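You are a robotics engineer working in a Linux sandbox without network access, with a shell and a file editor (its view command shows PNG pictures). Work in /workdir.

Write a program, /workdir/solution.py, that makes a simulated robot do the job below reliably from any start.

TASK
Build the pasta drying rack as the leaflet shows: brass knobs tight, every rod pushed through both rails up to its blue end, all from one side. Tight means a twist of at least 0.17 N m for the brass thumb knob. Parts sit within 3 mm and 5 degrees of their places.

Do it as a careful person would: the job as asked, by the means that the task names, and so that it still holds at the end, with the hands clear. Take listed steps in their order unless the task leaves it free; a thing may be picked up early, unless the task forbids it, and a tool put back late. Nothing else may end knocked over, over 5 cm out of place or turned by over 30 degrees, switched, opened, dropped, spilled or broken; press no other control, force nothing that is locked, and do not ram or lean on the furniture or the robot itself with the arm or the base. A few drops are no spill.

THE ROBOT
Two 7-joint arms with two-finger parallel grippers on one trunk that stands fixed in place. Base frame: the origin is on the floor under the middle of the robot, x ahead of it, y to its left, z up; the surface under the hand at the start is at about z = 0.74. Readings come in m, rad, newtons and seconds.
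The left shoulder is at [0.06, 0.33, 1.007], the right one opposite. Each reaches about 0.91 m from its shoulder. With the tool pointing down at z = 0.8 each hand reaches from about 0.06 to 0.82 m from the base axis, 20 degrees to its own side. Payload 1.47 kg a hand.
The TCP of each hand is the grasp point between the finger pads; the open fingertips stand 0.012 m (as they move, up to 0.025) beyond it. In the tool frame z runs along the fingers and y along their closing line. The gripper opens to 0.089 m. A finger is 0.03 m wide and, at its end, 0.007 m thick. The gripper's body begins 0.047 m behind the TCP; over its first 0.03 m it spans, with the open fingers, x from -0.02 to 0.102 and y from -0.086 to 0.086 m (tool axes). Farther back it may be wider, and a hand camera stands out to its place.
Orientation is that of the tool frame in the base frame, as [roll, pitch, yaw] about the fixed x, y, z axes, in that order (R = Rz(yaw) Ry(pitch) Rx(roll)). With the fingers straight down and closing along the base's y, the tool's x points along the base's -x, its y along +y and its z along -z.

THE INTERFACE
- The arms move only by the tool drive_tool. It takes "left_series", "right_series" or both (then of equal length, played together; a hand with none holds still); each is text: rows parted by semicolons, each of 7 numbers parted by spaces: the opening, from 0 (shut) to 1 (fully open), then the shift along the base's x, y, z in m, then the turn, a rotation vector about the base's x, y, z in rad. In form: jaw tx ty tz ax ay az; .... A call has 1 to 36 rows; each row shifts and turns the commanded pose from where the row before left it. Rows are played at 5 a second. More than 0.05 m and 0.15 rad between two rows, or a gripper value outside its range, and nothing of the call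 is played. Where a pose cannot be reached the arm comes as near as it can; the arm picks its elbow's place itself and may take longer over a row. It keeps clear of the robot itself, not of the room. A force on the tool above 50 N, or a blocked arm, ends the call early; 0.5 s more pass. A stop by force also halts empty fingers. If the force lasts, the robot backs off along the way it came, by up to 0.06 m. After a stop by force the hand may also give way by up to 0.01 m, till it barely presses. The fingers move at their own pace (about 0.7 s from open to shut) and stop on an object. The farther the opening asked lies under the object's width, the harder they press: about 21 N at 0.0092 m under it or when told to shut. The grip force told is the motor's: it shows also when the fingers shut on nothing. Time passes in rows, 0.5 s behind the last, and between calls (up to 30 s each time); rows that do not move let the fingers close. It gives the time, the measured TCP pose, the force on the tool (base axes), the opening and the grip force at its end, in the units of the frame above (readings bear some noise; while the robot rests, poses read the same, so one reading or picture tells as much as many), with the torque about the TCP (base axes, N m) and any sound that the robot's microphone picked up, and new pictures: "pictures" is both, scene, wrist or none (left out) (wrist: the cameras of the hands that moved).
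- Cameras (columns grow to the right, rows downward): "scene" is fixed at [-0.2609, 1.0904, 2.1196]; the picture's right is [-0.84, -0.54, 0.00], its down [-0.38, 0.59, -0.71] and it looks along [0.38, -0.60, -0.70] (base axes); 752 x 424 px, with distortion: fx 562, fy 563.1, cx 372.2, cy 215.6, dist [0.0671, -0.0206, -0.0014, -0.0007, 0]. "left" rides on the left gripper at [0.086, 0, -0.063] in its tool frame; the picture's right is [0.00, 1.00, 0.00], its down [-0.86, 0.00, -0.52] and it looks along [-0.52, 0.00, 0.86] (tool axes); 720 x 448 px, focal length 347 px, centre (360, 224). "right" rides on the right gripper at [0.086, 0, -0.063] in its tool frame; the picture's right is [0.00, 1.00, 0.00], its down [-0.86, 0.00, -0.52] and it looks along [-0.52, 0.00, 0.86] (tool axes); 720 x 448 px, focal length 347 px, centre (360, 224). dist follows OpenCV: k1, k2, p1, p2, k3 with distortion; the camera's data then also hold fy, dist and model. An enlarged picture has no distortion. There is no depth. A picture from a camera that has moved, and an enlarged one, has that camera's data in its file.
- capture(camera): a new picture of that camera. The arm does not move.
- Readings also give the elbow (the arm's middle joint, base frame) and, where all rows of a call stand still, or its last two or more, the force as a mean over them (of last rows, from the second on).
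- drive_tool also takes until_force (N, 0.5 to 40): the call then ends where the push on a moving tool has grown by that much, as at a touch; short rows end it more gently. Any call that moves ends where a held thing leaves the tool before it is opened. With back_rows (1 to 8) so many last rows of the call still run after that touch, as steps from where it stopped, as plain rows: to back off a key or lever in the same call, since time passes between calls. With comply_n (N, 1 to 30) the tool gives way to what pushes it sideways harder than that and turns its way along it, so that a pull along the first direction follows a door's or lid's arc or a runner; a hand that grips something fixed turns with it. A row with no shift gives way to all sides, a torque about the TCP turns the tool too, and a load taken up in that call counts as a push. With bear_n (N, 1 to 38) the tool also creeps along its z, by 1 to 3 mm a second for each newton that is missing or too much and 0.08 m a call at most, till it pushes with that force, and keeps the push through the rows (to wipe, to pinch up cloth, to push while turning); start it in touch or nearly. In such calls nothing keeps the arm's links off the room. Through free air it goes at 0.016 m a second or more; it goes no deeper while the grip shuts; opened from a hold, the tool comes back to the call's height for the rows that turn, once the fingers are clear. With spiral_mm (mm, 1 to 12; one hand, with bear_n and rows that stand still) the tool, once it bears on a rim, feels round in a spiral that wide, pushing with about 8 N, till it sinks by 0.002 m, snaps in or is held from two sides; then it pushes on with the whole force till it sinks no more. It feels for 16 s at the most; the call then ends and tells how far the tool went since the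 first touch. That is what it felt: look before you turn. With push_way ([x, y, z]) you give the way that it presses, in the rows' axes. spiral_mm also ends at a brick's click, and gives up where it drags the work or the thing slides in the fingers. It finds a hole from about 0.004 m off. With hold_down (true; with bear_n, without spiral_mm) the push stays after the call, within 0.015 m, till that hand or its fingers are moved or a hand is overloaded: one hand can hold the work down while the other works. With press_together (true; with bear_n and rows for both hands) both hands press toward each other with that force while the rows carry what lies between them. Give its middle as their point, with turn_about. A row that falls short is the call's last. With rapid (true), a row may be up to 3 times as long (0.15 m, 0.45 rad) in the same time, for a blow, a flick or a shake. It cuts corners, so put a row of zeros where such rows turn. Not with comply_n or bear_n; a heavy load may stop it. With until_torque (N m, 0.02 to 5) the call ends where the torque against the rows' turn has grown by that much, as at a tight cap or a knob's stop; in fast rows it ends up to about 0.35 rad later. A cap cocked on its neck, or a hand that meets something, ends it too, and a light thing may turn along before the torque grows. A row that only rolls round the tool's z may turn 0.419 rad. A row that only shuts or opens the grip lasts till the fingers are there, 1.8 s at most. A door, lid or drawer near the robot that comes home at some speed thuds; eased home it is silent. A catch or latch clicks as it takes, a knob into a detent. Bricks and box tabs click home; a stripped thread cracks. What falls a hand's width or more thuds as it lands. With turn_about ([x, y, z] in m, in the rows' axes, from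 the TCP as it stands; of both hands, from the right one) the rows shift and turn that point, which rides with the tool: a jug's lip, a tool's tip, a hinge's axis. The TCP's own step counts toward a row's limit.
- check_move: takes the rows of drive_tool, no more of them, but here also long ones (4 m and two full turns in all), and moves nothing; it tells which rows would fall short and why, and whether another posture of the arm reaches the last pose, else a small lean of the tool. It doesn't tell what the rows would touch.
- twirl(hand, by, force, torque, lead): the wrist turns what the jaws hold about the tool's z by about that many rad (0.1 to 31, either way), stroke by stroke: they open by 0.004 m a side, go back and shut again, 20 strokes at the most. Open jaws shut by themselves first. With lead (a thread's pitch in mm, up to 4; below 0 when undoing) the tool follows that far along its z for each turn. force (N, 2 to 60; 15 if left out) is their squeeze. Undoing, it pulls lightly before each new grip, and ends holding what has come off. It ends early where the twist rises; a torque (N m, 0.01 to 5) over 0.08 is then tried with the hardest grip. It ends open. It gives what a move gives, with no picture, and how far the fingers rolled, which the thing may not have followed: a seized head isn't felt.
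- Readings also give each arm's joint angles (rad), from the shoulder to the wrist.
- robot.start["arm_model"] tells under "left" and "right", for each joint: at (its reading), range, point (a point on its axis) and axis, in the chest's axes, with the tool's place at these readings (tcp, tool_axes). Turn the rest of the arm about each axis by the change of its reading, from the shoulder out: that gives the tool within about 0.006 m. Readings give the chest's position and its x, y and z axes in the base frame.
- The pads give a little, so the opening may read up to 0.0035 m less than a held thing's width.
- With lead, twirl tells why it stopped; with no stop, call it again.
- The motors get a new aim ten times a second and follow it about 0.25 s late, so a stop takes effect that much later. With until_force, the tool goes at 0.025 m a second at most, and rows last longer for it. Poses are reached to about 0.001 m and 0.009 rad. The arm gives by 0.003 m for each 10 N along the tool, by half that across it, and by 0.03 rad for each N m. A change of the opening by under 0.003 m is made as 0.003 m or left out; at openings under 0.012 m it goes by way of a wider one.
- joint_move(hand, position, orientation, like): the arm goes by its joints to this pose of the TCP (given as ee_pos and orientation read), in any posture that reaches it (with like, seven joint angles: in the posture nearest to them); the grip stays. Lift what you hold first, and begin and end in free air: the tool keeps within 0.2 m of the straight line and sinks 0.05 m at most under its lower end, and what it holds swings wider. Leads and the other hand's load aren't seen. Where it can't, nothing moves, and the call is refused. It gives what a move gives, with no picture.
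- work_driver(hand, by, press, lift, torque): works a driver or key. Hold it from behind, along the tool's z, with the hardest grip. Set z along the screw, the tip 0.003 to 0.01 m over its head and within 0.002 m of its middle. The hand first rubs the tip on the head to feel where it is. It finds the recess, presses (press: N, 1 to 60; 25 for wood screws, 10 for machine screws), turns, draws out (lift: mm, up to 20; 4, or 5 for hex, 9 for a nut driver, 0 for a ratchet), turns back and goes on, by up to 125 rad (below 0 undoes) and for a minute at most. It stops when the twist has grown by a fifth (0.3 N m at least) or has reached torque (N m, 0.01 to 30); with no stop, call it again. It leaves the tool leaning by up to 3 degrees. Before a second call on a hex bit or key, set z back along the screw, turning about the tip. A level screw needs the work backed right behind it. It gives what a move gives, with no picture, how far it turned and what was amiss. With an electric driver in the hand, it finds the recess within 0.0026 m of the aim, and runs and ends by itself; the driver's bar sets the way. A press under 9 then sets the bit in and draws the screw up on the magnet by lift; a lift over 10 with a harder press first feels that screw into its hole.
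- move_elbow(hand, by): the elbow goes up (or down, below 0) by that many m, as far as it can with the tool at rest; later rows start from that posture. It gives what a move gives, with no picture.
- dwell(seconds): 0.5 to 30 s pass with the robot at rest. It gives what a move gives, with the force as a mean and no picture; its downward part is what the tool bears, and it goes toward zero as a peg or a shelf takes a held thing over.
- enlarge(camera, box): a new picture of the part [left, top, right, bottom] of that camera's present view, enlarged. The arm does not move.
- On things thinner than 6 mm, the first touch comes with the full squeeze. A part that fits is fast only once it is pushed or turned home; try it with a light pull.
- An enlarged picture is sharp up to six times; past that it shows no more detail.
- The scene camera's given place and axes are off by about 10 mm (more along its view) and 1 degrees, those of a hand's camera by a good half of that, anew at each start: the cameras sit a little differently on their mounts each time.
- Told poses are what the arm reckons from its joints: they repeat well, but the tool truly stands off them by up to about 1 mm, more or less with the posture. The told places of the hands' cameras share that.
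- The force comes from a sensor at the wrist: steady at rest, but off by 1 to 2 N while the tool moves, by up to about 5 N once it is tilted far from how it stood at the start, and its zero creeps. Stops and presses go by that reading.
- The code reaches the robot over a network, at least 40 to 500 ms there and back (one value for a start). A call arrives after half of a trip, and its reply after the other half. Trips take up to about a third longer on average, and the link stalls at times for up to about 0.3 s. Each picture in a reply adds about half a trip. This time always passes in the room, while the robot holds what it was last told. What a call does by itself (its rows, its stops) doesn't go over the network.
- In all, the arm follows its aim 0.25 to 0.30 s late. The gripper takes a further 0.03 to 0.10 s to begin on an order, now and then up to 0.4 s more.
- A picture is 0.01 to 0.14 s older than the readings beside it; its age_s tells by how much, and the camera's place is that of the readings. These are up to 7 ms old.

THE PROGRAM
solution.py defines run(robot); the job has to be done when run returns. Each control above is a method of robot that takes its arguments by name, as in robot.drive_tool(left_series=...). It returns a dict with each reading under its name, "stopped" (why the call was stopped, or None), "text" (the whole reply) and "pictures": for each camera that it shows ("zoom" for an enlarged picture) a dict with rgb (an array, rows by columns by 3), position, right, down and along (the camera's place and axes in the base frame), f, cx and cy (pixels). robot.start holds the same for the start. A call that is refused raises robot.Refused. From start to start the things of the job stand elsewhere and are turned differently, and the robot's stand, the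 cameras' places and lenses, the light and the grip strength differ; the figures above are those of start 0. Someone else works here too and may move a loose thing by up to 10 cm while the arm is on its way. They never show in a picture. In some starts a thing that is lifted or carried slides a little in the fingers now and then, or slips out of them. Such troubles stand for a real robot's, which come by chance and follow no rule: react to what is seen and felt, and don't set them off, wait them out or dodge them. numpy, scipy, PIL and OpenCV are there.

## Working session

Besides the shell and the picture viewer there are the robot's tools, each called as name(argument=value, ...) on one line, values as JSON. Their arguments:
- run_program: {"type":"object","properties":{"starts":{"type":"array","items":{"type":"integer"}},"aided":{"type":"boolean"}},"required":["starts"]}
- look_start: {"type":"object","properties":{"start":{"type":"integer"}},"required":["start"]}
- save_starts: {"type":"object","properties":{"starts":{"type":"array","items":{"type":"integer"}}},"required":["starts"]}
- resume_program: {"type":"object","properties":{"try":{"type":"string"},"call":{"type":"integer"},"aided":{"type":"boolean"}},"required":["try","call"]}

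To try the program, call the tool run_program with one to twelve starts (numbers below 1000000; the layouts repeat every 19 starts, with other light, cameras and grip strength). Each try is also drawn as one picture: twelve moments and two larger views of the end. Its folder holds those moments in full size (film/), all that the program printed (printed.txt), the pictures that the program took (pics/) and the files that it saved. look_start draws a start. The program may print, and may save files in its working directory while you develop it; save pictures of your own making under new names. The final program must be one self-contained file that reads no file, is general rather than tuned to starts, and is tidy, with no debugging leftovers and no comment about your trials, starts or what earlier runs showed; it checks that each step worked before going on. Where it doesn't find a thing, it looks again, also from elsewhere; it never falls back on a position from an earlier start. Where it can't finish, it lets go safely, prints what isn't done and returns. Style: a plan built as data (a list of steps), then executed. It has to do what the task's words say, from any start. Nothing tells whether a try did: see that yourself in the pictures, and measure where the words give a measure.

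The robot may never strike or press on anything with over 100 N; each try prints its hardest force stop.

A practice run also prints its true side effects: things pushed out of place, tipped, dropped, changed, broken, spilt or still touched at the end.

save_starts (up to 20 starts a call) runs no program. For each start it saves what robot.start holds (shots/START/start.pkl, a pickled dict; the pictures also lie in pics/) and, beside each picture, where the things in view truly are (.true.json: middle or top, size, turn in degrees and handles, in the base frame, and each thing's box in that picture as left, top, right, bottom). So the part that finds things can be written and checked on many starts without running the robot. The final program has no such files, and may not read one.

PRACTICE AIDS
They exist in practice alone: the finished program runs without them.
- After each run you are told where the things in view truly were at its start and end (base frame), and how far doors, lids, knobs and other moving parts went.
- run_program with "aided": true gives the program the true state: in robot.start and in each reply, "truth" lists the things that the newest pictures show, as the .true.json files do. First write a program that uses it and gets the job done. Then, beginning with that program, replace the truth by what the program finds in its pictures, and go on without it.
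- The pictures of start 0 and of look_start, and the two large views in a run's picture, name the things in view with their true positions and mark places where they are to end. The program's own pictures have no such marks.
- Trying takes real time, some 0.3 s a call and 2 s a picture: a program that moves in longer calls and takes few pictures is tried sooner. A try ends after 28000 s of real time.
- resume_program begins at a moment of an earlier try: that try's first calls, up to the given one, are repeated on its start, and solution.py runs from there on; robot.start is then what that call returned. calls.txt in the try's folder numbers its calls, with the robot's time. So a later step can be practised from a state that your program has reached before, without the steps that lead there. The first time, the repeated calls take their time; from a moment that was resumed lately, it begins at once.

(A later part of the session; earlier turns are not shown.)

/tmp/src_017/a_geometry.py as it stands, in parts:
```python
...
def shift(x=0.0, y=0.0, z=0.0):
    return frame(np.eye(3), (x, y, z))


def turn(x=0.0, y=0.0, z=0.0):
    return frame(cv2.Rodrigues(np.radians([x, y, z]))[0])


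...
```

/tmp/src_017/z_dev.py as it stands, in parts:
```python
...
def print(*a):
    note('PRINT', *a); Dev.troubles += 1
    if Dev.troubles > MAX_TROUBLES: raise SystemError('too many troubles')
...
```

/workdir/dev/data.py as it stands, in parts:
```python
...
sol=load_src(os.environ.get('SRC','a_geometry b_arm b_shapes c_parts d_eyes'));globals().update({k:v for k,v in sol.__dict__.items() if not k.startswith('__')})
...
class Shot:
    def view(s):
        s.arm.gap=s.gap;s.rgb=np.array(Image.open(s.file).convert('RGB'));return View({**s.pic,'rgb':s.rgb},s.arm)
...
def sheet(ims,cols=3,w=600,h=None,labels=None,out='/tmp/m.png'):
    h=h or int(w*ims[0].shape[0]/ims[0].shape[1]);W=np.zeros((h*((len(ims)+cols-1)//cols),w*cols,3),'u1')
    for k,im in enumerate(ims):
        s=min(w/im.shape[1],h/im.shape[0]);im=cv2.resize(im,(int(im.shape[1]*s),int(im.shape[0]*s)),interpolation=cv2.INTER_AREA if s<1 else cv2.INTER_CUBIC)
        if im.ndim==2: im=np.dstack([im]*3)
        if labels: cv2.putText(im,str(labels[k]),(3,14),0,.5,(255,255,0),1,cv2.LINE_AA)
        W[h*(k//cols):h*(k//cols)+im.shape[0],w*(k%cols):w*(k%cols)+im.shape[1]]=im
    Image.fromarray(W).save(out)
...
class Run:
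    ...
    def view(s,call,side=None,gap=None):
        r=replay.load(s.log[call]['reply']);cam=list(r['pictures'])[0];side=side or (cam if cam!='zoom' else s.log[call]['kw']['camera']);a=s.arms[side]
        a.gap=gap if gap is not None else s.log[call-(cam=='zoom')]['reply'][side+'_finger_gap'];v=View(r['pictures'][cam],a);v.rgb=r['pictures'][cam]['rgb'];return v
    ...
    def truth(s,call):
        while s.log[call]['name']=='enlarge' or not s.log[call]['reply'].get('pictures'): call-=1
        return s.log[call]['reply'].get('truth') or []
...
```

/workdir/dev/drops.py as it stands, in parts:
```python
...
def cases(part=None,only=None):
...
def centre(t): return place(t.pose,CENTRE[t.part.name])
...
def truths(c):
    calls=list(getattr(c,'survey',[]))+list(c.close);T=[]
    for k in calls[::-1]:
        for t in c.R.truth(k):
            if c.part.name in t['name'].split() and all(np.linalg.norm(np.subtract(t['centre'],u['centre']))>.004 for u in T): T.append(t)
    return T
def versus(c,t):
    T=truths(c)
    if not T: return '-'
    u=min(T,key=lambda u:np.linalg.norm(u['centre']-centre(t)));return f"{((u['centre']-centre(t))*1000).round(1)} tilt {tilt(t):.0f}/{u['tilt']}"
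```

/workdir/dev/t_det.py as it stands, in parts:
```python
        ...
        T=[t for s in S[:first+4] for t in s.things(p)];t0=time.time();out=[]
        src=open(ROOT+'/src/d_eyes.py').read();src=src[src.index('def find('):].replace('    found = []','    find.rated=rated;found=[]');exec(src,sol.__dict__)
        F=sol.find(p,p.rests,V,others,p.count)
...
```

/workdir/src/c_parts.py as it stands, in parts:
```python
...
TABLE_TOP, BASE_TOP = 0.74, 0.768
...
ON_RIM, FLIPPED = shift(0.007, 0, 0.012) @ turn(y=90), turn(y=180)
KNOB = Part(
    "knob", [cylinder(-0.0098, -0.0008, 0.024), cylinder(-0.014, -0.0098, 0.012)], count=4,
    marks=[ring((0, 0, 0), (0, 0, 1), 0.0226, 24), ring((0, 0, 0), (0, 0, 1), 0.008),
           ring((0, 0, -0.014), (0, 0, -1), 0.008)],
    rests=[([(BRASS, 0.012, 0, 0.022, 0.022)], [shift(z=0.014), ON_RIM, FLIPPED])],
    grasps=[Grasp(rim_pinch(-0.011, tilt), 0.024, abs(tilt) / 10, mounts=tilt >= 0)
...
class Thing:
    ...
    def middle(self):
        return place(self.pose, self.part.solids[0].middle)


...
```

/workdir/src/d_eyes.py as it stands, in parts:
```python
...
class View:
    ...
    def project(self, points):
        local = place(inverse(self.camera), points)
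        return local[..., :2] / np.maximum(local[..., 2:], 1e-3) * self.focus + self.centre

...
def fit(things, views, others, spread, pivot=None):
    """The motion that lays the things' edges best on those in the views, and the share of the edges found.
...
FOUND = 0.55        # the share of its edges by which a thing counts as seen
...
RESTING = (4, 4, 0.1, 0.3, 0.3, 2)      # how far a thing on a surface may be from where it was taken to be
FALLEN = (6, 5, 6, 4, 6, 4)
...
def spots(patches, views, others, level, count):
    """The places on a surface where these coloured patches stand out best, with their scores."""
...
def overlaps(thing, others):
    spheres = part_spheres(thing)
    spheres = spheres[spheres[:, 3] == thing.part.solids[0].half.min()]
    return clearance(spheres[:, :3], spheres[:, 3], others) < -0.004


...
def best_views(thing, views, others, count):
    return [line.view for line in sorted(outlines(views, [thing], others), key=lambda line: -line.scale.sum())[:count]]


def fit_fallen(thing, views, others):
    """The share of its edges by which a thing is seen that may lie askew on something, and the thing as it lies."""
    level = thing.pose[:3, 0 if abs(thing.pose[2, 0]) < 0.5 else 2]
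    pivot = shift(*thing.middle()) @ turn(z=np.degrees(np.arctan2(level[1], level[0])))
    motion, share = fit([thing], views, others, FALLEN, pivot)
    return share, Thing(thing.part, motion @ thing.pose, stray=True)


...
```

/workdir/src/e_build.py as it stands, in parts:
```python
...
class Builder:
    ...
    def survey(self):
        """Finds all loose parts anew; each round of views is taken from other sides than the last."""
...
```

```bash
cd /workdir; cat /tmp/o2.txt | awk '/^[0-9]/{print; n=0; next} {n++; if (n<=2 || /TRUE/) print}' | cut -c1-110; cd dev; cat > t45.py <<'E'
from drops import *
ims=[];lab=[]
for c in cases('leg',['60_2','61_2','65_1','70_2','60_3','65_2']):
    for k in (c.survey[0],c.close[1]):
        v=c.R.view(k);px=v.project(np.array(c.truth['centre']));r=110 if k==c.survey[0] else 170
        ims.append(cv2.getRectSubPix(v.rgb,(2*r,2*r),tuple(map(float,px))));lab.append(c.name)
sheet(ims,4,400,labels=lab)
E
python3 t45.py
```

```text
57_0 knob [0.415, 0.459, 0.747] 0 2s 6 avoid 0
     0 TRUE  [0.416 0.458 0.749] 0.67 [ 0.3 -1.3  0.6] tilt 5/0
     1       [0.434 0.188 0.749] 0.69 
58_4 rail [0.44, -0.096, 0.781] 0 4s 2 avoid 2
     0 TRUE  [ 0.437 -0.097  0.781] 0.67 [1.1 0.5 0.1] tilt 0/0
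     1 TRUE  [ 0.44  -0.097  0.777] 0.29 [ 0.7 -2.7 -0. ] tilt 83/0
58_5 rail [0.421, 0.072, 0.749] 90 5s 5 avoid 3
     0 other [ 0.437 -0.097  0.781] 0.68 [-1.5 -0.5 -0.2] tilt 1/0
     1 TRUE  [0.422 0.071 0.749] 0.67 [0.7 0.7 0. ] tilt 90/90
     3 TRUE  [0.422 0.068 0.753] 0.47 [0.2 5.9 5.6] tilt 6/90
     4 TRUE  [0.425 0.062 0.777] 0.42 [ 0.9  2.8 -8.2] tilt 93/90
59_1 knob [0.447, 0.288, 0.747] 180 1s 5 avoid 0
     0       [0.818 0.173 0.749] 0.77 
     1 TRUE  [0.449 0.287 0.749] 0.70 [-0.4 -1.5  4.8] tilt 6/180
     4 TRUE  [0.452 0.26  0.777] 0.35 [ -0.4  14.9 -14.1] tilt 6/180
59_2 knob [0.441, 0.076, 0.747] 0 1s 6 avoid 1
     0       [0.806 0.176 0.777] 0.76 
     1       [0.818 0.173 0.749] 0.74 
     2 TRUE  [0.443 0.08  0.749] 0.72 [-0.8 -0.3  0. ] tilt 4/0
     4 TRUE  [0.44  0.083 0.777] 0.71 [-0.9 -0.3 -0. ] tilt 4/0
59_3 rod [0.619, -0.274, 0.764] 98 10s 4 avoid 2
     0 TRUE  [ 0.622 -0.267  0.759] 0.64 [-0.3  0.7  2.5] tilt 84/98
     1 TRUE  [ 0.625 -0.27   0.747] 0.69 [-4.2  0.7 17.7] tilt 92/98
     2 TRUE  [ 0.616 -0.267  0.775] 0.57 [ 2.8 -1.3 -9.7] tilt 90/98
     3 TRUE  [ 0.613 -0.264  0.787] 0.56 [  4.   -1.7 -14.8] tilt 87/98
59_4 rod [0.587, -0.261, 0.769] 89 9s 2 avoid 3
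     0 TRUE  [ 0.583 -0.258  0.775] 0.69 [ 0.4  1.5 -1.2] tilt 91/89
     1 TRUE  [ 0.586 -0.261  0.759] 0.69 [ 0.4  1.4 -1.2] tilt 91/89
59_5 rod [0.695, -0.342, 0.759] 90 10s 6 avoid 4
     0 TRUE  [ 0.695 -0.339  0.759] 0.66 [-0.3  0.8 -0.5] tilt 91/90
     1 TRUE  [ 0.689 -0.333  0.775] 0.60 [ 0.6  1.9 -2.8] tilt 89/90
     3 TRUE  [ 0.701 -0.345  0.747] 0.58 [-2.3  3.7  4.2] tilt 92/90
59_6 rod [0.487, -0.264, 0.763] 98 11s 9 avoid 4
     0 TRUE  [ 0.487 -0.261  0.747] 0.62 [1.7 0.2 4.9] tilt 86/98
     1 TRUE  [ 0.488 -0.26   0.759] 0.56 [1.6 0.6 3.8] tilt 85/98
     2 TRUE  [ 0.49  -0.255  0.787] 0.63 [ 0.7  1.3 -3.5] tilt 81/98
     4 TRUE  [ 0.49  -0.258  0.775] 0.55 [1.3 1.4 0.6] tilt 83/98
60_4 rail [0.529, 0.364, 0.749] 90 6s 6 avoid 3
     0 TRUE  [0.53  0.365 0.749] 0.79 [-0.3 -1.6  0.3] tilt 89/90
     1       [0.473 0.371 0.749] 0.58 
     2 TRUE  [0.53  0.365 0.753] 0.49 [-0.3  2.7  4. ] tilt 1/90
     3 TRUE  [0.536 0.371 0.777] 0.44 [-0.4 -2.2 -3. ] tilt 87/90
61_4 rail [0.606, 0.062, 0.777] 90 4s 2 avoid 2
     0 TRUE  [0.605 0.062 0.777] 0.54 [ 2.5 -0.7 -1.6] tilt 90/90
     1 TRUE  [0.602 0.062 0.781] 0.33 [ 3.5  0.1 -3.3] tilt 1/90
61_5 rail [0.555, 0.084, 0.794] 109 6s 6 avoid 3
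     0 other [0.608 0.059 0.777] 0.34 [ 0.6 -0.9 -1.3] tilt 92/90
     1 TRUE  [0.551 0.089 0.777] 0.33 [ 1.2 -3.1  5.1] tilt 95/109
62_1 knob [0.499, 0.251, 0.747] 0 1s 6 avoid 0
     0       [0.596 0.452 0.749] 0.75 
     1       [0.704 0.35  0.749] 0.64 
     2 TRUE  [0.5   0.251 0.749] 0.61 [-0.6 -1.2  1.3] tilt 6/0
62_4 rod [0.584, -0.297, 0.765] 89 11s 7 avoid 1
     0 TRUE  [ 0.578 -0.291  0.775] 0.75 [-0.   1.5 -2. ] tilt 91/89
     1 TRUE  [ 0.581 -0.291  0.775] 0.74 [ 0.1  2.4 -2.7] tilt 90/89
     2 TRUE  [ 0.581 -0.303  0.759] 0.77 [-0.1  1.  -1.4] tilt 91/89
     3 TRUE  [ 0.584 -0.303  0.759] 0.71 [-0.2  2.1 -1.3] tilt 90/89
     4 TRUE  [ 0.588 -0.306  0.747] 0.65 [-3.9  8.1 14.6] tilt 84/89
62_5 rod [0.595, -0.337, 0.759] 90 14s 11 avoid 2
     0 TRUE  [ 0.596 -0.333  0.759] 0.74 [-0.   1.7 -1.9] tilt 89/90
     1 TRUE  [ 0.599 -0.339  0.747] 0.73 [-0.2  2.1 -1. ] tilt 89/90
     3 TRUE  [ 0.593 -0.327  0.775] 0.67 [ 1.3  2.5 -8. ] tilt 86/90
     4 TRUE  [ 0.59  -0.324  0.787] 0.59 [  3.8   3.8 -20. ] tilt 80/90
62_6 rod [0.567, -0.295, 0.764] 90 13s 6 avoid 2
     0 TRUE  [ 0.566 -0.306  0.747] 0.67 [ 0.1 12.9  4.5] tilt 86/90
     1 TRUE  [ 0.588 -0.292  0.775] 0.65 [ 1.8  0.1 -8. ] tilt 91/87
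     2 TRUE  [ 0.552 -0.276  0.787] 0.48 [  1.2  -2.1 -12.2] tilt 93/95
     3 TRUE  [ 0.554 -0.3    0.759] 0.47 [-0.1 12.3 -1.9] tilt 94/95
     4 TRUE  [ 0.551 -0.288  0.775] 0.38 [ 15.6  -1.4 -11.7] tilt 90/90
62_7 rod [0.494, -0.293, 0.766] 87 13s 8 avoid 3
     0 other [ 0.552 -0.276  0.787] 0.64 [-0.4  1.7 -1.5] tilt 87/90
     1 other [ 0.566 -0.306  0.747] 0.70 [-0.9  5.7  4.2] tilt 90/90
     2 TRUE  [ 0.491 -0.283  0.787] 0.61 [-0.7  0.4 -7.9] tilt 96/87
63_1 knob [0.637, -0.012, 0.779] 90 1s 2 avoid 0
     0       [0.539 0.338 0.749] 0.72 
     1 TRUE  [ 0.641 -0.016  0.777] 0.49 [-4.7  3.9  9.5] tilt 3/90
63_2 knob [0.34, 0.321, 0.747] 0 2s 4 avoid 1
     0       [0.539 0.338 0.749] 0.71 
     1 TRUE  [0.341 0.32  0.749] 0.57 [-1.7  2.9 -1.2] tilt 2/0
     3 TRUE  [0.35  0.299 0.777] 0.32 [ -5.6   6.5 -13.4] tilt 18/0
63_4 rod [0.539, -0.219, 0.769] 90 13s 7 avoid 2
     0       [ 0.398 -0.228  0.775] 0.49 
     1       [ 0.392 -0.234  0.759] 0.48 
     2 TRUE  [ 0.533 -0.215  0.775] 0.61 [-0.3  0.8 -2.6] tilt 90/90
63_5 rod [0.594, -0.184, 0.762] 97 12s 4 avoid 3
     0 TRUE  [ 0.596 -0.177  0.747] 0.57 [-0.5 -0.5  1.5] tilt 85/97
     1 TRUE  [ 0.59  -0.177  0.775] 0.42 [ 2.1  1.5 -6.4] tilt 79/97
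     2 TRUE  [ 0.593 -0.177  0.759] 0.46 [ 1.8 -0.2 -5.8] tilt 82/97
     3 TRUE  [ 0.59  -0.174  0.787] 0.44 [  3.2  -1.8 -10.9] tilt 80/97
63_6 rod [0.642, -0.238, 0.762] 88 16s 10 avoid 4
     0 TRUE  [ 0.636 -0.231  0.775] 0.68 [ 2.6  1.2 -4.7] tilt 91/88
     1 TRUE  [ 0.642 -0.237  0.759] 0.68 [ 2.4  1.4 -4.1] tilt 91/88
     2 TRUE  [ 0.648 -0.237  0.747] 0.72 [-1.9  2.5  8. ] tilt 97/88
     3 TRUE  [ 0.633 -0.228  0.787] 0.61 [  4.9   2.  -11.3] tilt 86/88
63_7 rod [0.545, -0.195, 0.766] 87 15s 10 avoid 5
     0 other [ 0.593 -0.174  0.759] 0.54 [ 0.8  0.4 -5.5] tilt 83/97
     1 other [ 0.596 -0.174  0.747] 0.64 [-1.6  1.6  6.9] tilt 86/97
64_1 knob [0.464, 0.386, 0.751] 90 2s 6 avoid 0
     0       [0.707 0.302 0.749] 0.66 
     1       [ 0.512 -0.451  0.749] 0.68 
     2 TRUE  [0.464 0.386 0.749] 0.44 [-4.2  1.4  0.8] tilt 3/90
64_3 rod [0.503, -0.247, 0.765] 89 13s 4 avoid 1
     0 TRUE  [ 0.504 -0.24   0.775] 0.70 [-0.1  0.8 -2.4] tilt 90/89
     1 TRUE  [ 0.5   -0.252  0.759] 0.71 [-0.1  1.4 -2.3] tilt 89/89
     2 TRUE  [ 0.5   -0.228  0.787] 0.68 [-0.2  1.4 -4.4] tilt 90/89
     3 TRUE  [ 0.504 -0.261  0.747] 0.48 [ 1.3  7.4 14. ] tilt 90/89
64_4 rod [0.544, -0.186, 0.761] 82 11s 2 avoid 2
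     0 TRUE  [ 0.541 -0.181  0.775] 0.73 [-0.3  0.1 -2. ] tilt 98/82
     1 TRUE  [ 0.545 -0.177  0.787] 0.55 [  0.7   1.4 -15.4] tilt 101/82
64_5 rod [0.528, -0.197, 0.758] 85 14s 8 avoid 3
     0 TRUE  [ 0.527 -0.189  0.775] 0.73 [ 0.4 -1.7 -6.3] tilt 93/85
     1 TRUE  [ 0.527 -0.192  0.759] 0.74 [ 0.4 -1.3 -2.7] tilt 95/85
     2 TRUE  [ 0.527 -0.189  0.787] 0.59 [  0.   -1.5 -17.1] tilt 87/85
     3 TRUE  [ 0.531 -0.192  0.747] 0.75 [ 0.4 -1.1 -0.2] tilt 95/85
64_6 rod [0.492, -0.188, 0.761] 82 18s 12 avoid 3
     0 other [ 0.523 -0.184  0.775] 0.70 [ 0.4 -1.  -5. ] tilt 94/84
     1       [ 0.44  -0.224  0.759] 0.69 
     2 TRUE  [ 0.494 -0.186  0.775] 0.68 [-0.6 -0.4 -4.1] tilt 97/82
65_3 rail [0.547, 0.037, 0.749] 90 8s 6 avoid 2
     0 TRUE  [0.545 0.038 0.749] 0.56 [ 0.4 -0.7  0.6] tilt 92/90
     1       [ 0.506 -0.193  0.781] 0.59 
     2 TRUE  [0.551 0.026 0.777] 0.45 [-0.7  2.7 -9.3] tilt 92/90
     4 TRUE  [0.548 0.035 0.753] 0.22 [-0.8  2.1 -2. ] tilt 10/90
66_4 rail [0.555, -0.116, 0.781] 0 5s 2 avoid 1
     0 TRUE  [ 0.554 -0.115  0.781] 0.66 [-3. -2. -1.] tilt 0/0
     1 TRUE  [ 0.56  -0.115  0.777] 0.34 [-4.3 -2.6 12.5] tilt 88/0
66_5 rail [0.595, 0.163, 0.749] 90 7s 6 avoid 2
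     0 TRUE  [0.599 0.164 0.749] 0.73 [-2.9 -2.   1.1] tilt 90/90
     1 other [ 0.554 -0.115  0.781] 0.62 [-0.8 -0.9 -1.7] tilt 1/0
     2 TRUE  [0.596 0.164 0.753] 0.42 [-2.5  1.6  4.7] tilt 3/90
     4 TRUE  [0.596 0.167 0.777] 0.41 [-0.5  2.  -9.7] tilt 93/90
67_1 knob [0.483, 0.257, 0.747] 0 3s 6 avoid 0
     0       [0.578 0.443 0.749] 0.59 
     1       [0.62  0.419 0.749] 0.58 
     2 TRUE  [0.485 0.26  0.749] 0.50 [-0.3 -3.3  0.4] tilt 2/0
67_2 rod [0.56, -0.303, 0.765] 89 18s 4 avoid 1
     0 TRUE  [ 0.558 -0.294  0.775] 0.59 [ 1.1 -0.3 -2.8] tilt 91/89
     1 TRUE  [ 0.557 -0.303  0.759] 0.63 [ 1.1 -0.3 -0.9] tilt 90/89
     2 TRUE  [ 0.557 -0.306  0.747] 0.61 [0.5 0.8 9.7] tilt 97/89
     3 TRUE  [ 0.558 -0.288  0.787] 0.58 [ 1.1 -0.  -2.6] tilt 91/89
67_3 rod [0.614, -0.278, 0.76] 96 16s 8 avoid 1
     0 TRUE  [ 0.607 -0.266  0.787] 0.63 [  3.5  -3.1 -13.6] tilt 87/96
     1 TRUE  [ 0.61  -0.269  0.775] 0.61 [  4.1  -4.1 -16. ] tilt 91/96
     3 TRUE  [ 0.613 -0.272  0.759] 0.60 [ 2.3 -3.  -6.9] tilt 91/96
67_4 rod [0.485, -0.337, 0.759] 90 12s 4 avoid 1
     0 TRUE  [ 0.485 -0.33   0.759] 0.47 [ 1.4 -0.6  0.2] tilt 90/90
     1 TRUE  [ 0.482 -0.339  0.747] 0.44 [1.8 1.9 1.8] tilt 88/90
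     2 TRUE  [ 0.488 -0.324  0.775] 0.45 [ 0.1  4.1 -6.5] tilt 83/90
     3 TRUE  [ 0.488 -0.324  0.787] 0.43 [ -1.2   3.9 -13.9] tilt 79/90
67_5 rod [0.564, -0.031, 0.905] 90 11s 4 avoid 2
     0       [ 0.678 -0.327  0.775] 0.51 
     1       [ 0.684 -0.333  0.759] 0.49 
70_3 rail [0.584, 0.055, 0.784] 91 4s 2 avoid 2
     0 TRUE  [0.581 0.056 0.777] 0.48 [ 0.8  0.1 -0.8] tilt 91/91
     1 TRUE  [0.581 0.053 0.781] 0.25 [-7.6 -3.6 22.8] tilt 9/91
70_4 rail [0.748, 0.204, 0.749] 90 6s 7 avoid 3
     0 TRUE  [0.749 0.203 0.749] 0.70 [-1.1  1.5  0.4] tilt 90/90
     1 other [0.581 0.056 0.777] 0.57 [-0.8  1.2 -0. ] tilt 91/91
     2 TRUE  [0.743 0.206 0.777] 0.70 [-0.9  1.5  0.2] tilt 90/90
     3 TRUE  [0.746 0.203 0.753] 0.50 [-0.5  5.   4.1] tilt 3/90
```

View /tmp/m.png

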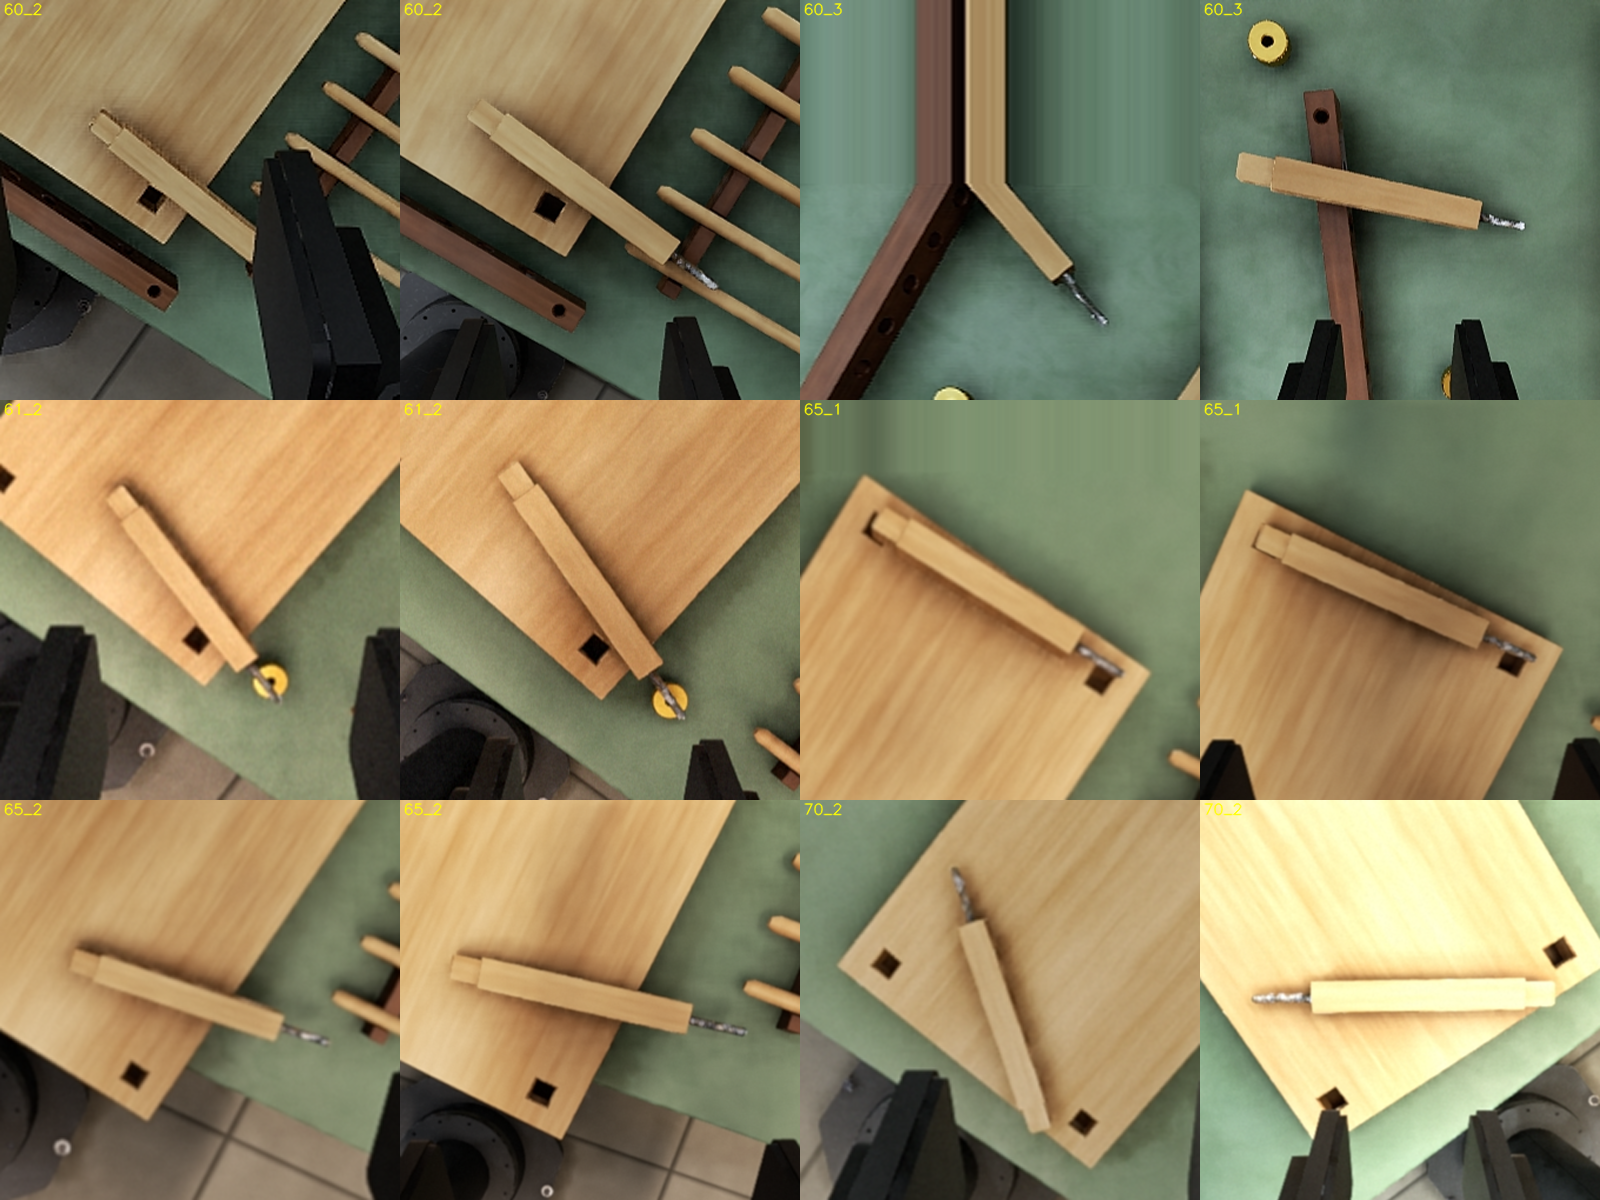

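```bash
cd /workdir; python3 - <<'E'
p='src/d_eyes.py';s=open(p).read()
i=s.index('def fit_fallen')
s=s[:i]+'''def level_pivot(thing):
    """An upright frame in the thing's middle, its x along the thing."""
    x, y, _ = thing.pose[:3, 0 if abs(thing.pose[2, 0]) < 0.5 else 2]
    return shift(*thing.middle()) @ turn(z=np.degrees(np.arctan2(y, x)))


def rate(things, views, others, spread):
    """Fits each thing on its own; gives the shares of their edges that are seen and the moved things, best first."""
    fits = [fit([thing], views, others, spread, level_pivot(thing)) for thing in things]
    rated = [(share, Thing(thing.part, motion @ thing.pose, stray=True)) for thing, (motion, share) in zip(things, fits)]
    return sorted(rated, key=lambda pair: -pair[0])


def lying_ways(part, spot, poses):
    """The things that may rest so at that spot; a knob on its rim may face anywhere."""
    return [Thing(part, spot @ turn(z=yaw) @ pose)
            for pose in poses for yaw in range(0, 360 if pose is ON_RIM else 1, 15)]


def suspects(part, views, base, others):
    """How a fallen part might lie, on the table or on the base; the likeliest places first."""
    rated = []
    for (patches, poses), level in product(part.rests, (TABLE_TOP, BASE_TOP)):
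        for score, spot in spots(patches, views, others + [base] * (level == TABLE_TOP), level, 3):
            things = lying_ways(part, spot, poses)
            nearest = best_views(things[0], views, [base, *others], 3)
            if nearest and not overlaps(things[0], [base]):
                rated.append((score + rate(things[:2], nearest, [base, *others], FALLEN)[0][0], things))
    return [thing for _, things in sorted(rated, key=lambda pair: -pair[0]) for thing in things]


def identify(things, views, others):
    """The one of these things that the close views show, flat on its surface or else askew; or none."""
    flat = rate(things, views, others, RESTING)[:6]
    askew = rate([thing for _, thing in flat], views, others, FALLEN)[:2]
    askew = rate([thing for _, thing in askew], views, others, FALLEN)
    share, thing = askew[0] if askew[0][0] > flat[0][0] + 0.04 else flat[0]
    return [thing] if share > FOUND else []
'''
open(p,'w').write(s)
p='src/c_parts.py';s=open(p).read()
s=s.replace("[shift(z=0.014), ON_RIM, FLIPPED]","[shift(z=0.014), FLIPPED, ON_RIM]")
open(p,'w').write(s)
E
cat > dev/t44.py <<'E'
from drops import *
import time
only=sys.argv[2:] or None
for c in cases(sys.argv[1],only):
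    if c.what=='drop' and (c.truth is None or not .7<c.truth['centre'][2]<.83): continue
    t0=time.time();base,*rack=c.rack
    T=truths(c);known=[k for k in c.known if k.part is not c.part or c.what!='drop' or np.linalg.norm(c.truth['centre']-centre(k))>.015 and (c.part is KNOB or any(np.linalg.norm(t['centre']-centre(k))<.01 for t in T))]
    others=rack+c.fixtures+known;C=[c.R.view(k) for k in c.close]
    if c.what=='drop':
        V=[c.R.view(k) for k in c.survey];S=suspects(c.part,V,base,others);rank=0;at=np.array(c.truth['centre'])
        while S:
            near=[t for t in S if np.linalg.norm((t.middle()-S[0].middle())[:2])<.04];S=[t for t in S if t not in near]
            if any(np.linalg.norm((t.middle()-at)[:2])<.03 for t in near): break
            rank+=1
        else: print(c.name,'NOT SPOTTED',at);continue
    else: rank='laid';near=lying_ways(KNOB,shift(*Thing(KNOB,c.pose).middle()[:2],TABLE_TOP),KNOB.rests[0][1])
    C=C[1::2] if c.part is KNOB else C[:2]+best_views(near[0],V[1:],[base]+others,2)
    L=[];_r=sol.rate
    def rr(*a): L.append(_r(*a));return L[-1]
    sol.rate=rr;t1=time.time();F=identify(near,C,[base]+others);sol.rate=_r
    print(c.name,c.part.name,'rank',rank,'n',len(near),f'{t1-t0:.0f}+{time.time()-t1:.0f}s',[[round(s,2) for s,_ in l[:3]] for l in L],versus(c,F[0]) if F else 'NONE',flush=True)
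E
cd dev; (python3 t44.py leg,rail,knob > /tmp/o1.txt 2>&1 &  python3 t44.py rod > /tmp/o2.txt 2>&1; wait); cat /tmp/o1.txt /tmp/o2.txt | sed 's/np.float64//g; s/[()]//g'
```

```text
57_0 knob rank 0 n 26 4+9s [[0.87, 0.52, 0.52], [0.86, 0.65, 0.64], [0.86, 0.61]] [ 0.  -1.2 -0. ] tilt 0/0
58_0 knob rank laid n 26 0+8s [[0.87, 0.84, 0.69], [0.86, 0.86, 0.86], [0.87, 0.86]] [-119.4  778.1   -5. ] tilt 90/0
58_3 NOT SPOTTED [0.214 0.048 0.747]
58_4 rail rank 0 n 2 4+5s [[0.7, 0.3], [0.72, 0.35], [0.72, 0.36]] [ 1.   0.2 -0.1] tilt 0/0
58_5 rail rank 1 n 3 7+6s [[0.8, 0.36, 0.3], [0.81, 0.51, 0.5], [0.81, 0.51]] [1.7 0.8 0. ] tilt 90/90
59_0 knob rank laid n 26 0+11s [[0.85, 0.83, 0.7], [0.86, 0.86, 0.85], [0.86, 0.86]] [-80.7  42.   -5. ] tilt 90/0
59_1 knob rank 0 n 52 2+14s [[0.83, 0.79, 0.61], [0.86, 0.86, 0.63], [0.86, 0.82]] [-0.7 -1.3  0.1] tilt 0/180
59_2 knob rank 0 n 52 1+12s [[0.83, 0.61, 0.59], [0.88, 0.69, 0.69], [0.89, 0.63]] [-1.5 -1.1  0.2] tilt 6/0
60_0 knob rank laid n 26 0+7s [[0.87, 0.52, 0.51], [0.88, 0.66, 0.63], [0.89, 0.56]] [-0.4 -1.7  0. ] tilt 0/0
60_1 leg rank 0 n 2 5+2s [[0.5, 0.42], [0.74, 0.56], [0.77, 0.62]] [-0.8 -1.9  0.4] tilt 98/97
60_2 leg rank 1 n 2 7+3s [[0.66, 0.39], [0.67, 0.47], [0.66, 0.48]] [ 0.3 -0.3 -0.1] tilt 89/90
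60_3 leg rank 0 n 4 5+4s [[0.39, 0.37, 0.32], [0.7, 0.39, 0.37], [0.71, 0.41]] [-0.5 -2.3  0.5] tilt 106/106
60_4 rail rank 0 n 4 6+7s [[0.83, 0.34, 0.26], [0.83, 0.83, 0.54], [0.83, 0.83]] [-0.2 -1.7  0.2] tilt 90/90
61_0 knob rank laid n 26 0+7s [[0.87, 0.53, 0.52], [0.89, 0.65, 0.63], [0.88, 0.65]] [-0.7 -0.3 -0. ] tilt 0/0
61_2 leg rank 0 n 4 7+5s [[0.56, 0.44, 0.26], [0.57, 0.47, 0.26], [0.57, 0.48]] [-0.2 -0.6 -0.1] tilt 90/90
61_4 rail rank 0 n 2 4+4s [[0.59, 0.28], [0.6, 0.38], [0.6, 0.37]] [ 2.4 -0.3 -0.2] tilt 91/90
61_5 rail rank 1 n 4 7+8s [[0.36, 0.35, 0.33], [0.48, 0.4, 0.38], [0.48, 0.4]] NONE
62_0 knob rank laid n 26 0+7s [[0.82, 0.46, 0.43], [0.87, 0.6, 0.59], [0.88, 0.52]] [ 0.7 -1.5 -3.9] tilt 7/0
62_1 knob rank 1 n 52 2+12s [[0.83, 0.51, 0.5], [0.86, 0.61, 0.6], [0.89, 0.53]] [ 0.6 -1.7 -2.3] tilt 1/0
63_0 knob rank laid n 26 0+7s [[0.89, 0.52, 0.49], [0.89, 0.67, 0.66], [0.89, 0.6]] [-197.4  -17.2    0. ] tilt 0/0
63_1 knob rank 1 n 26 2+6s [[0.83, 0.82, 0.72], [0.85, 0.84, 0.72], [0.85, 0.85]] [ 0.9  0.  -1. ] tilt 90/90
63_2 knob rank 0 n 52 2+12s [[0.86, 0.49, 0.47], [0.86, 0.6, 0.55], [0.86, 0.56]] [-1.   1.6 -0.2] tilt 0/0
64_0 knob rank laid n 26 0+7s [[0.87, 0.57, 0.54], [0.88, 0.66, 0.62], [0.89, 0.59]] [-64.2 838.4   0. ] tilt 0/0
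64_1 knob rank 2 n 52 3+12s [[0.85, 0.82, 0.81], [0.9, 0.89, 0.88], [0.9, 0.9]] [-0.3  2.6  5. ] tilt 89/90
65_0 knob rank laid n 26 0+7s [[0.87, 0.58, 0.53], [0.85, 0.64, 0.64], [0.87, 0.61]] [ -9.3 113.6  -0. ] tilt 0/0
65_1 leg rank 0 n 6 7+6s [[0.69, 0.46, 0.33], [0.7, 0.68, 0.55], [0.69, 0.69]] [-0.5  0.5 -0.1] tilt 90/90
65_2 leg rank 1 n 3 7+3s [[0.66, 0.46, 0.36], [0.69, 0.47, 0.36], [0.69, 0.47]] [0.1 0.7 0.1] tilt 90/90
65_3 rail rank 0 n 4 7+7s [[0.63, 0.3, 0.26], [0.62, 0.33, 0.3], [0.63, 0.41]] [ 0.6 -1.4  0.2] tilt 90/90
66_0 knob rank laid n 26 0+7s [[0.85, 0.45, 0.44], [0.9, 0.44, 0.43], [0.9, 0.6]] [-2.4  0.2  0.5] tilt 6/0
66_4 rail rank 0 n 2 3+3s [[0.63, 0.29], [0.64, 0.29], [0.64, 0.29]] [ 0.  -1.2 -0.8] tilt 1/0
66_5 rail rank 0 n 4 6+6s [[0.76, 0.24, 0.19], [0.76, 0.49, 0.43], [0.76, 0.52]] [-2.7 -1.5  0.3] tilt 90/90
67_0 knob rank laid n 26 0+6s [[0.86, 0.51, 0.49], [0.87, 0.66, 0.63], [0.87, 0.65]] [-0.6 -2.3  0. ] tilt 0/0
67_1 knob rank 0 n 78 2+15s [[0.84, 0.52, 0.52], [0.85, 0.63, 0.59], [0.85, 0.62]] [-0.4 -2.1 -0. ] tilt 0/0
70_0 knob rank laid n 26 0+6s [[0.84, 0.54, 0.52], [0.86, 0.63, 0.59], [0.87, 0.51]] [ 0.  -1.1 -0. ] tilt 0/0
70_2 leg rank 0 n 4 7+4s [[0.73, 0.73, 0.57], [0.71, 0.71, 0.58], [0.73, 0.72]] [-1.2  2.   0.1] tilt 90/90
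70_3 rail rank 0 n 2 3+3s [[0.48, 0.43], [0.72, 0.47], [0.72, 0.51]] [-0.   1.2  1.2] tilt 89/91
70_4 rail rank 0 n 5 5+6s [[0.75, 0.35, 0.28], [0.75, 0.56, 0.44], [0.75, 0.54]] [-0.9  1.5  0.1] tilt 90/90
59_3 rod rank 0 n 4 13+5s [[0.51, 0.48, 0.46], [0.72, 0.72, 0.54], [0.73, 0.73]] [ 0.5  0.5 -0.6] tilt 82/98
59_4 rod rank 0 n 2 12+3s [[0.49, 0.4], [0.73, 0.73], [0.73, 0.73]] [ 0.3  1.1 -0.2] tilt 91/89
59_5 rod rank 0 n 4 16+7s [[0.69, 0.37, 0.36], [0.78, 0.78, 0.73], [0.78, 0.78]] [ 0.3  1.3 -1.3] tilt 90/90
59_6 rod rank 0 n 5 14+9s [[0.5, 0.46, 0.42], [0.68, 0.67, 0.67], [0.71, 0.67]] [ 0.7  0.6 -2.5] tilt 82/98
62_4 rod rank 0 n 7 11+7s [[0.5, 0.5, 0.5], [0.78, 0.78, 0.77], [0.77, 0.77]] [-0.1  0.8 -1.1] tilt 91/89
62_5 rod rank 0 n 6 13+6s [[0.62, 0.53, 0.51], [0.75, 0.75, 0.68], [0.76, 0.76]] [ 0.1  0.9 -1.9] tilt 92/89
62_6 rod rank 0 n 6 11+6s [[0.55, 0.49, 0.49], [0.73, 0.72, 0.59], [0.74, 0.72]] [-0.   1.7 -3.2] tilt 91/90
62_7 rod rank 1 n 1 12+1s [[0.45], [0.61], [0.69]] [-0.6  0.5 -2. ] tilt 94/87
63_4 rod rank 1 n 3 12+5s [[0.53, 0.5, 0.35], [0.64, 0.64, 0.63], [0.7, 0.69]] [ 0.5 -0.5  0. ] tilt 91/90
63_5 rod rank 0 n 4 12+6s [[0.5, 0.48, 0.48], [0.68, 0.68, 0.66], [0.67, 0.67]] [ 0.8 -0.9 -4.6] tilt 83/97
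63_6 rod rank 0 n 4 13+5s [[0.61, 0.4, 0.38], [0.75, 0.74, 0.74], [0.74, 0.72]] [0.9 1.9 0.2] tilt 92/88
63_7 rod rank 2 n 1 13+1s [[0.59], [0.7], [0.68]] [-0.1  0.7  0.1] tilt 93/87
64_3 rod rank 0 n 4 11+5s [[0.62, 0.53, 0.36], [0.76, 0.76, 0.73], [0.77, 0.76]] [-0.2 -0.4 -0.8] tilt 91/89
64_4 rod rank 0 n 2 10+3s [[0.61, 0.46], [0.74, 0.74], [0.76, 0.76]] [-0.1 -0.  -3.5] tilt 98/82
64_5 rod rank 0 n 8 11+7s [[0.65, 0.61, 0.59], [0.74, 0.74, 0.73], [0.75, 0.75]] [ 0.2 -0.4 -5.3] tilt 98/82
64_6 rod rank 0 n 8 13+8s [[0.6, 0.5, 0.5], [0.77, 0.76, 0.75], [0.78, 0.75]] [-0.4  0.2 -1.5] tilt 99/82
67_2 rod rank 0 n 4 10+5s [[0.66, 0.6, 0.54], [0.75, 0.75, 0.7], [0.75, 0.75]] [ 1.  -2.  -4.7] tilt 94/89
67_3 rod rank 0 n 4 11+5s [[0.6, 0.5, 0.44], [0.74, 0.73, 0.69], [0.74, 0.73]] [ 0.9 -0.2 -2.7] tilt 84/96
67_4 rod rank 0 n 4 10+5s [[0.66, 0.4, 0.38], [0.71, 0.71, 0.7], [0.72, 0.72]] [ 1.   0.4 -1.4] tilt 90/90
```

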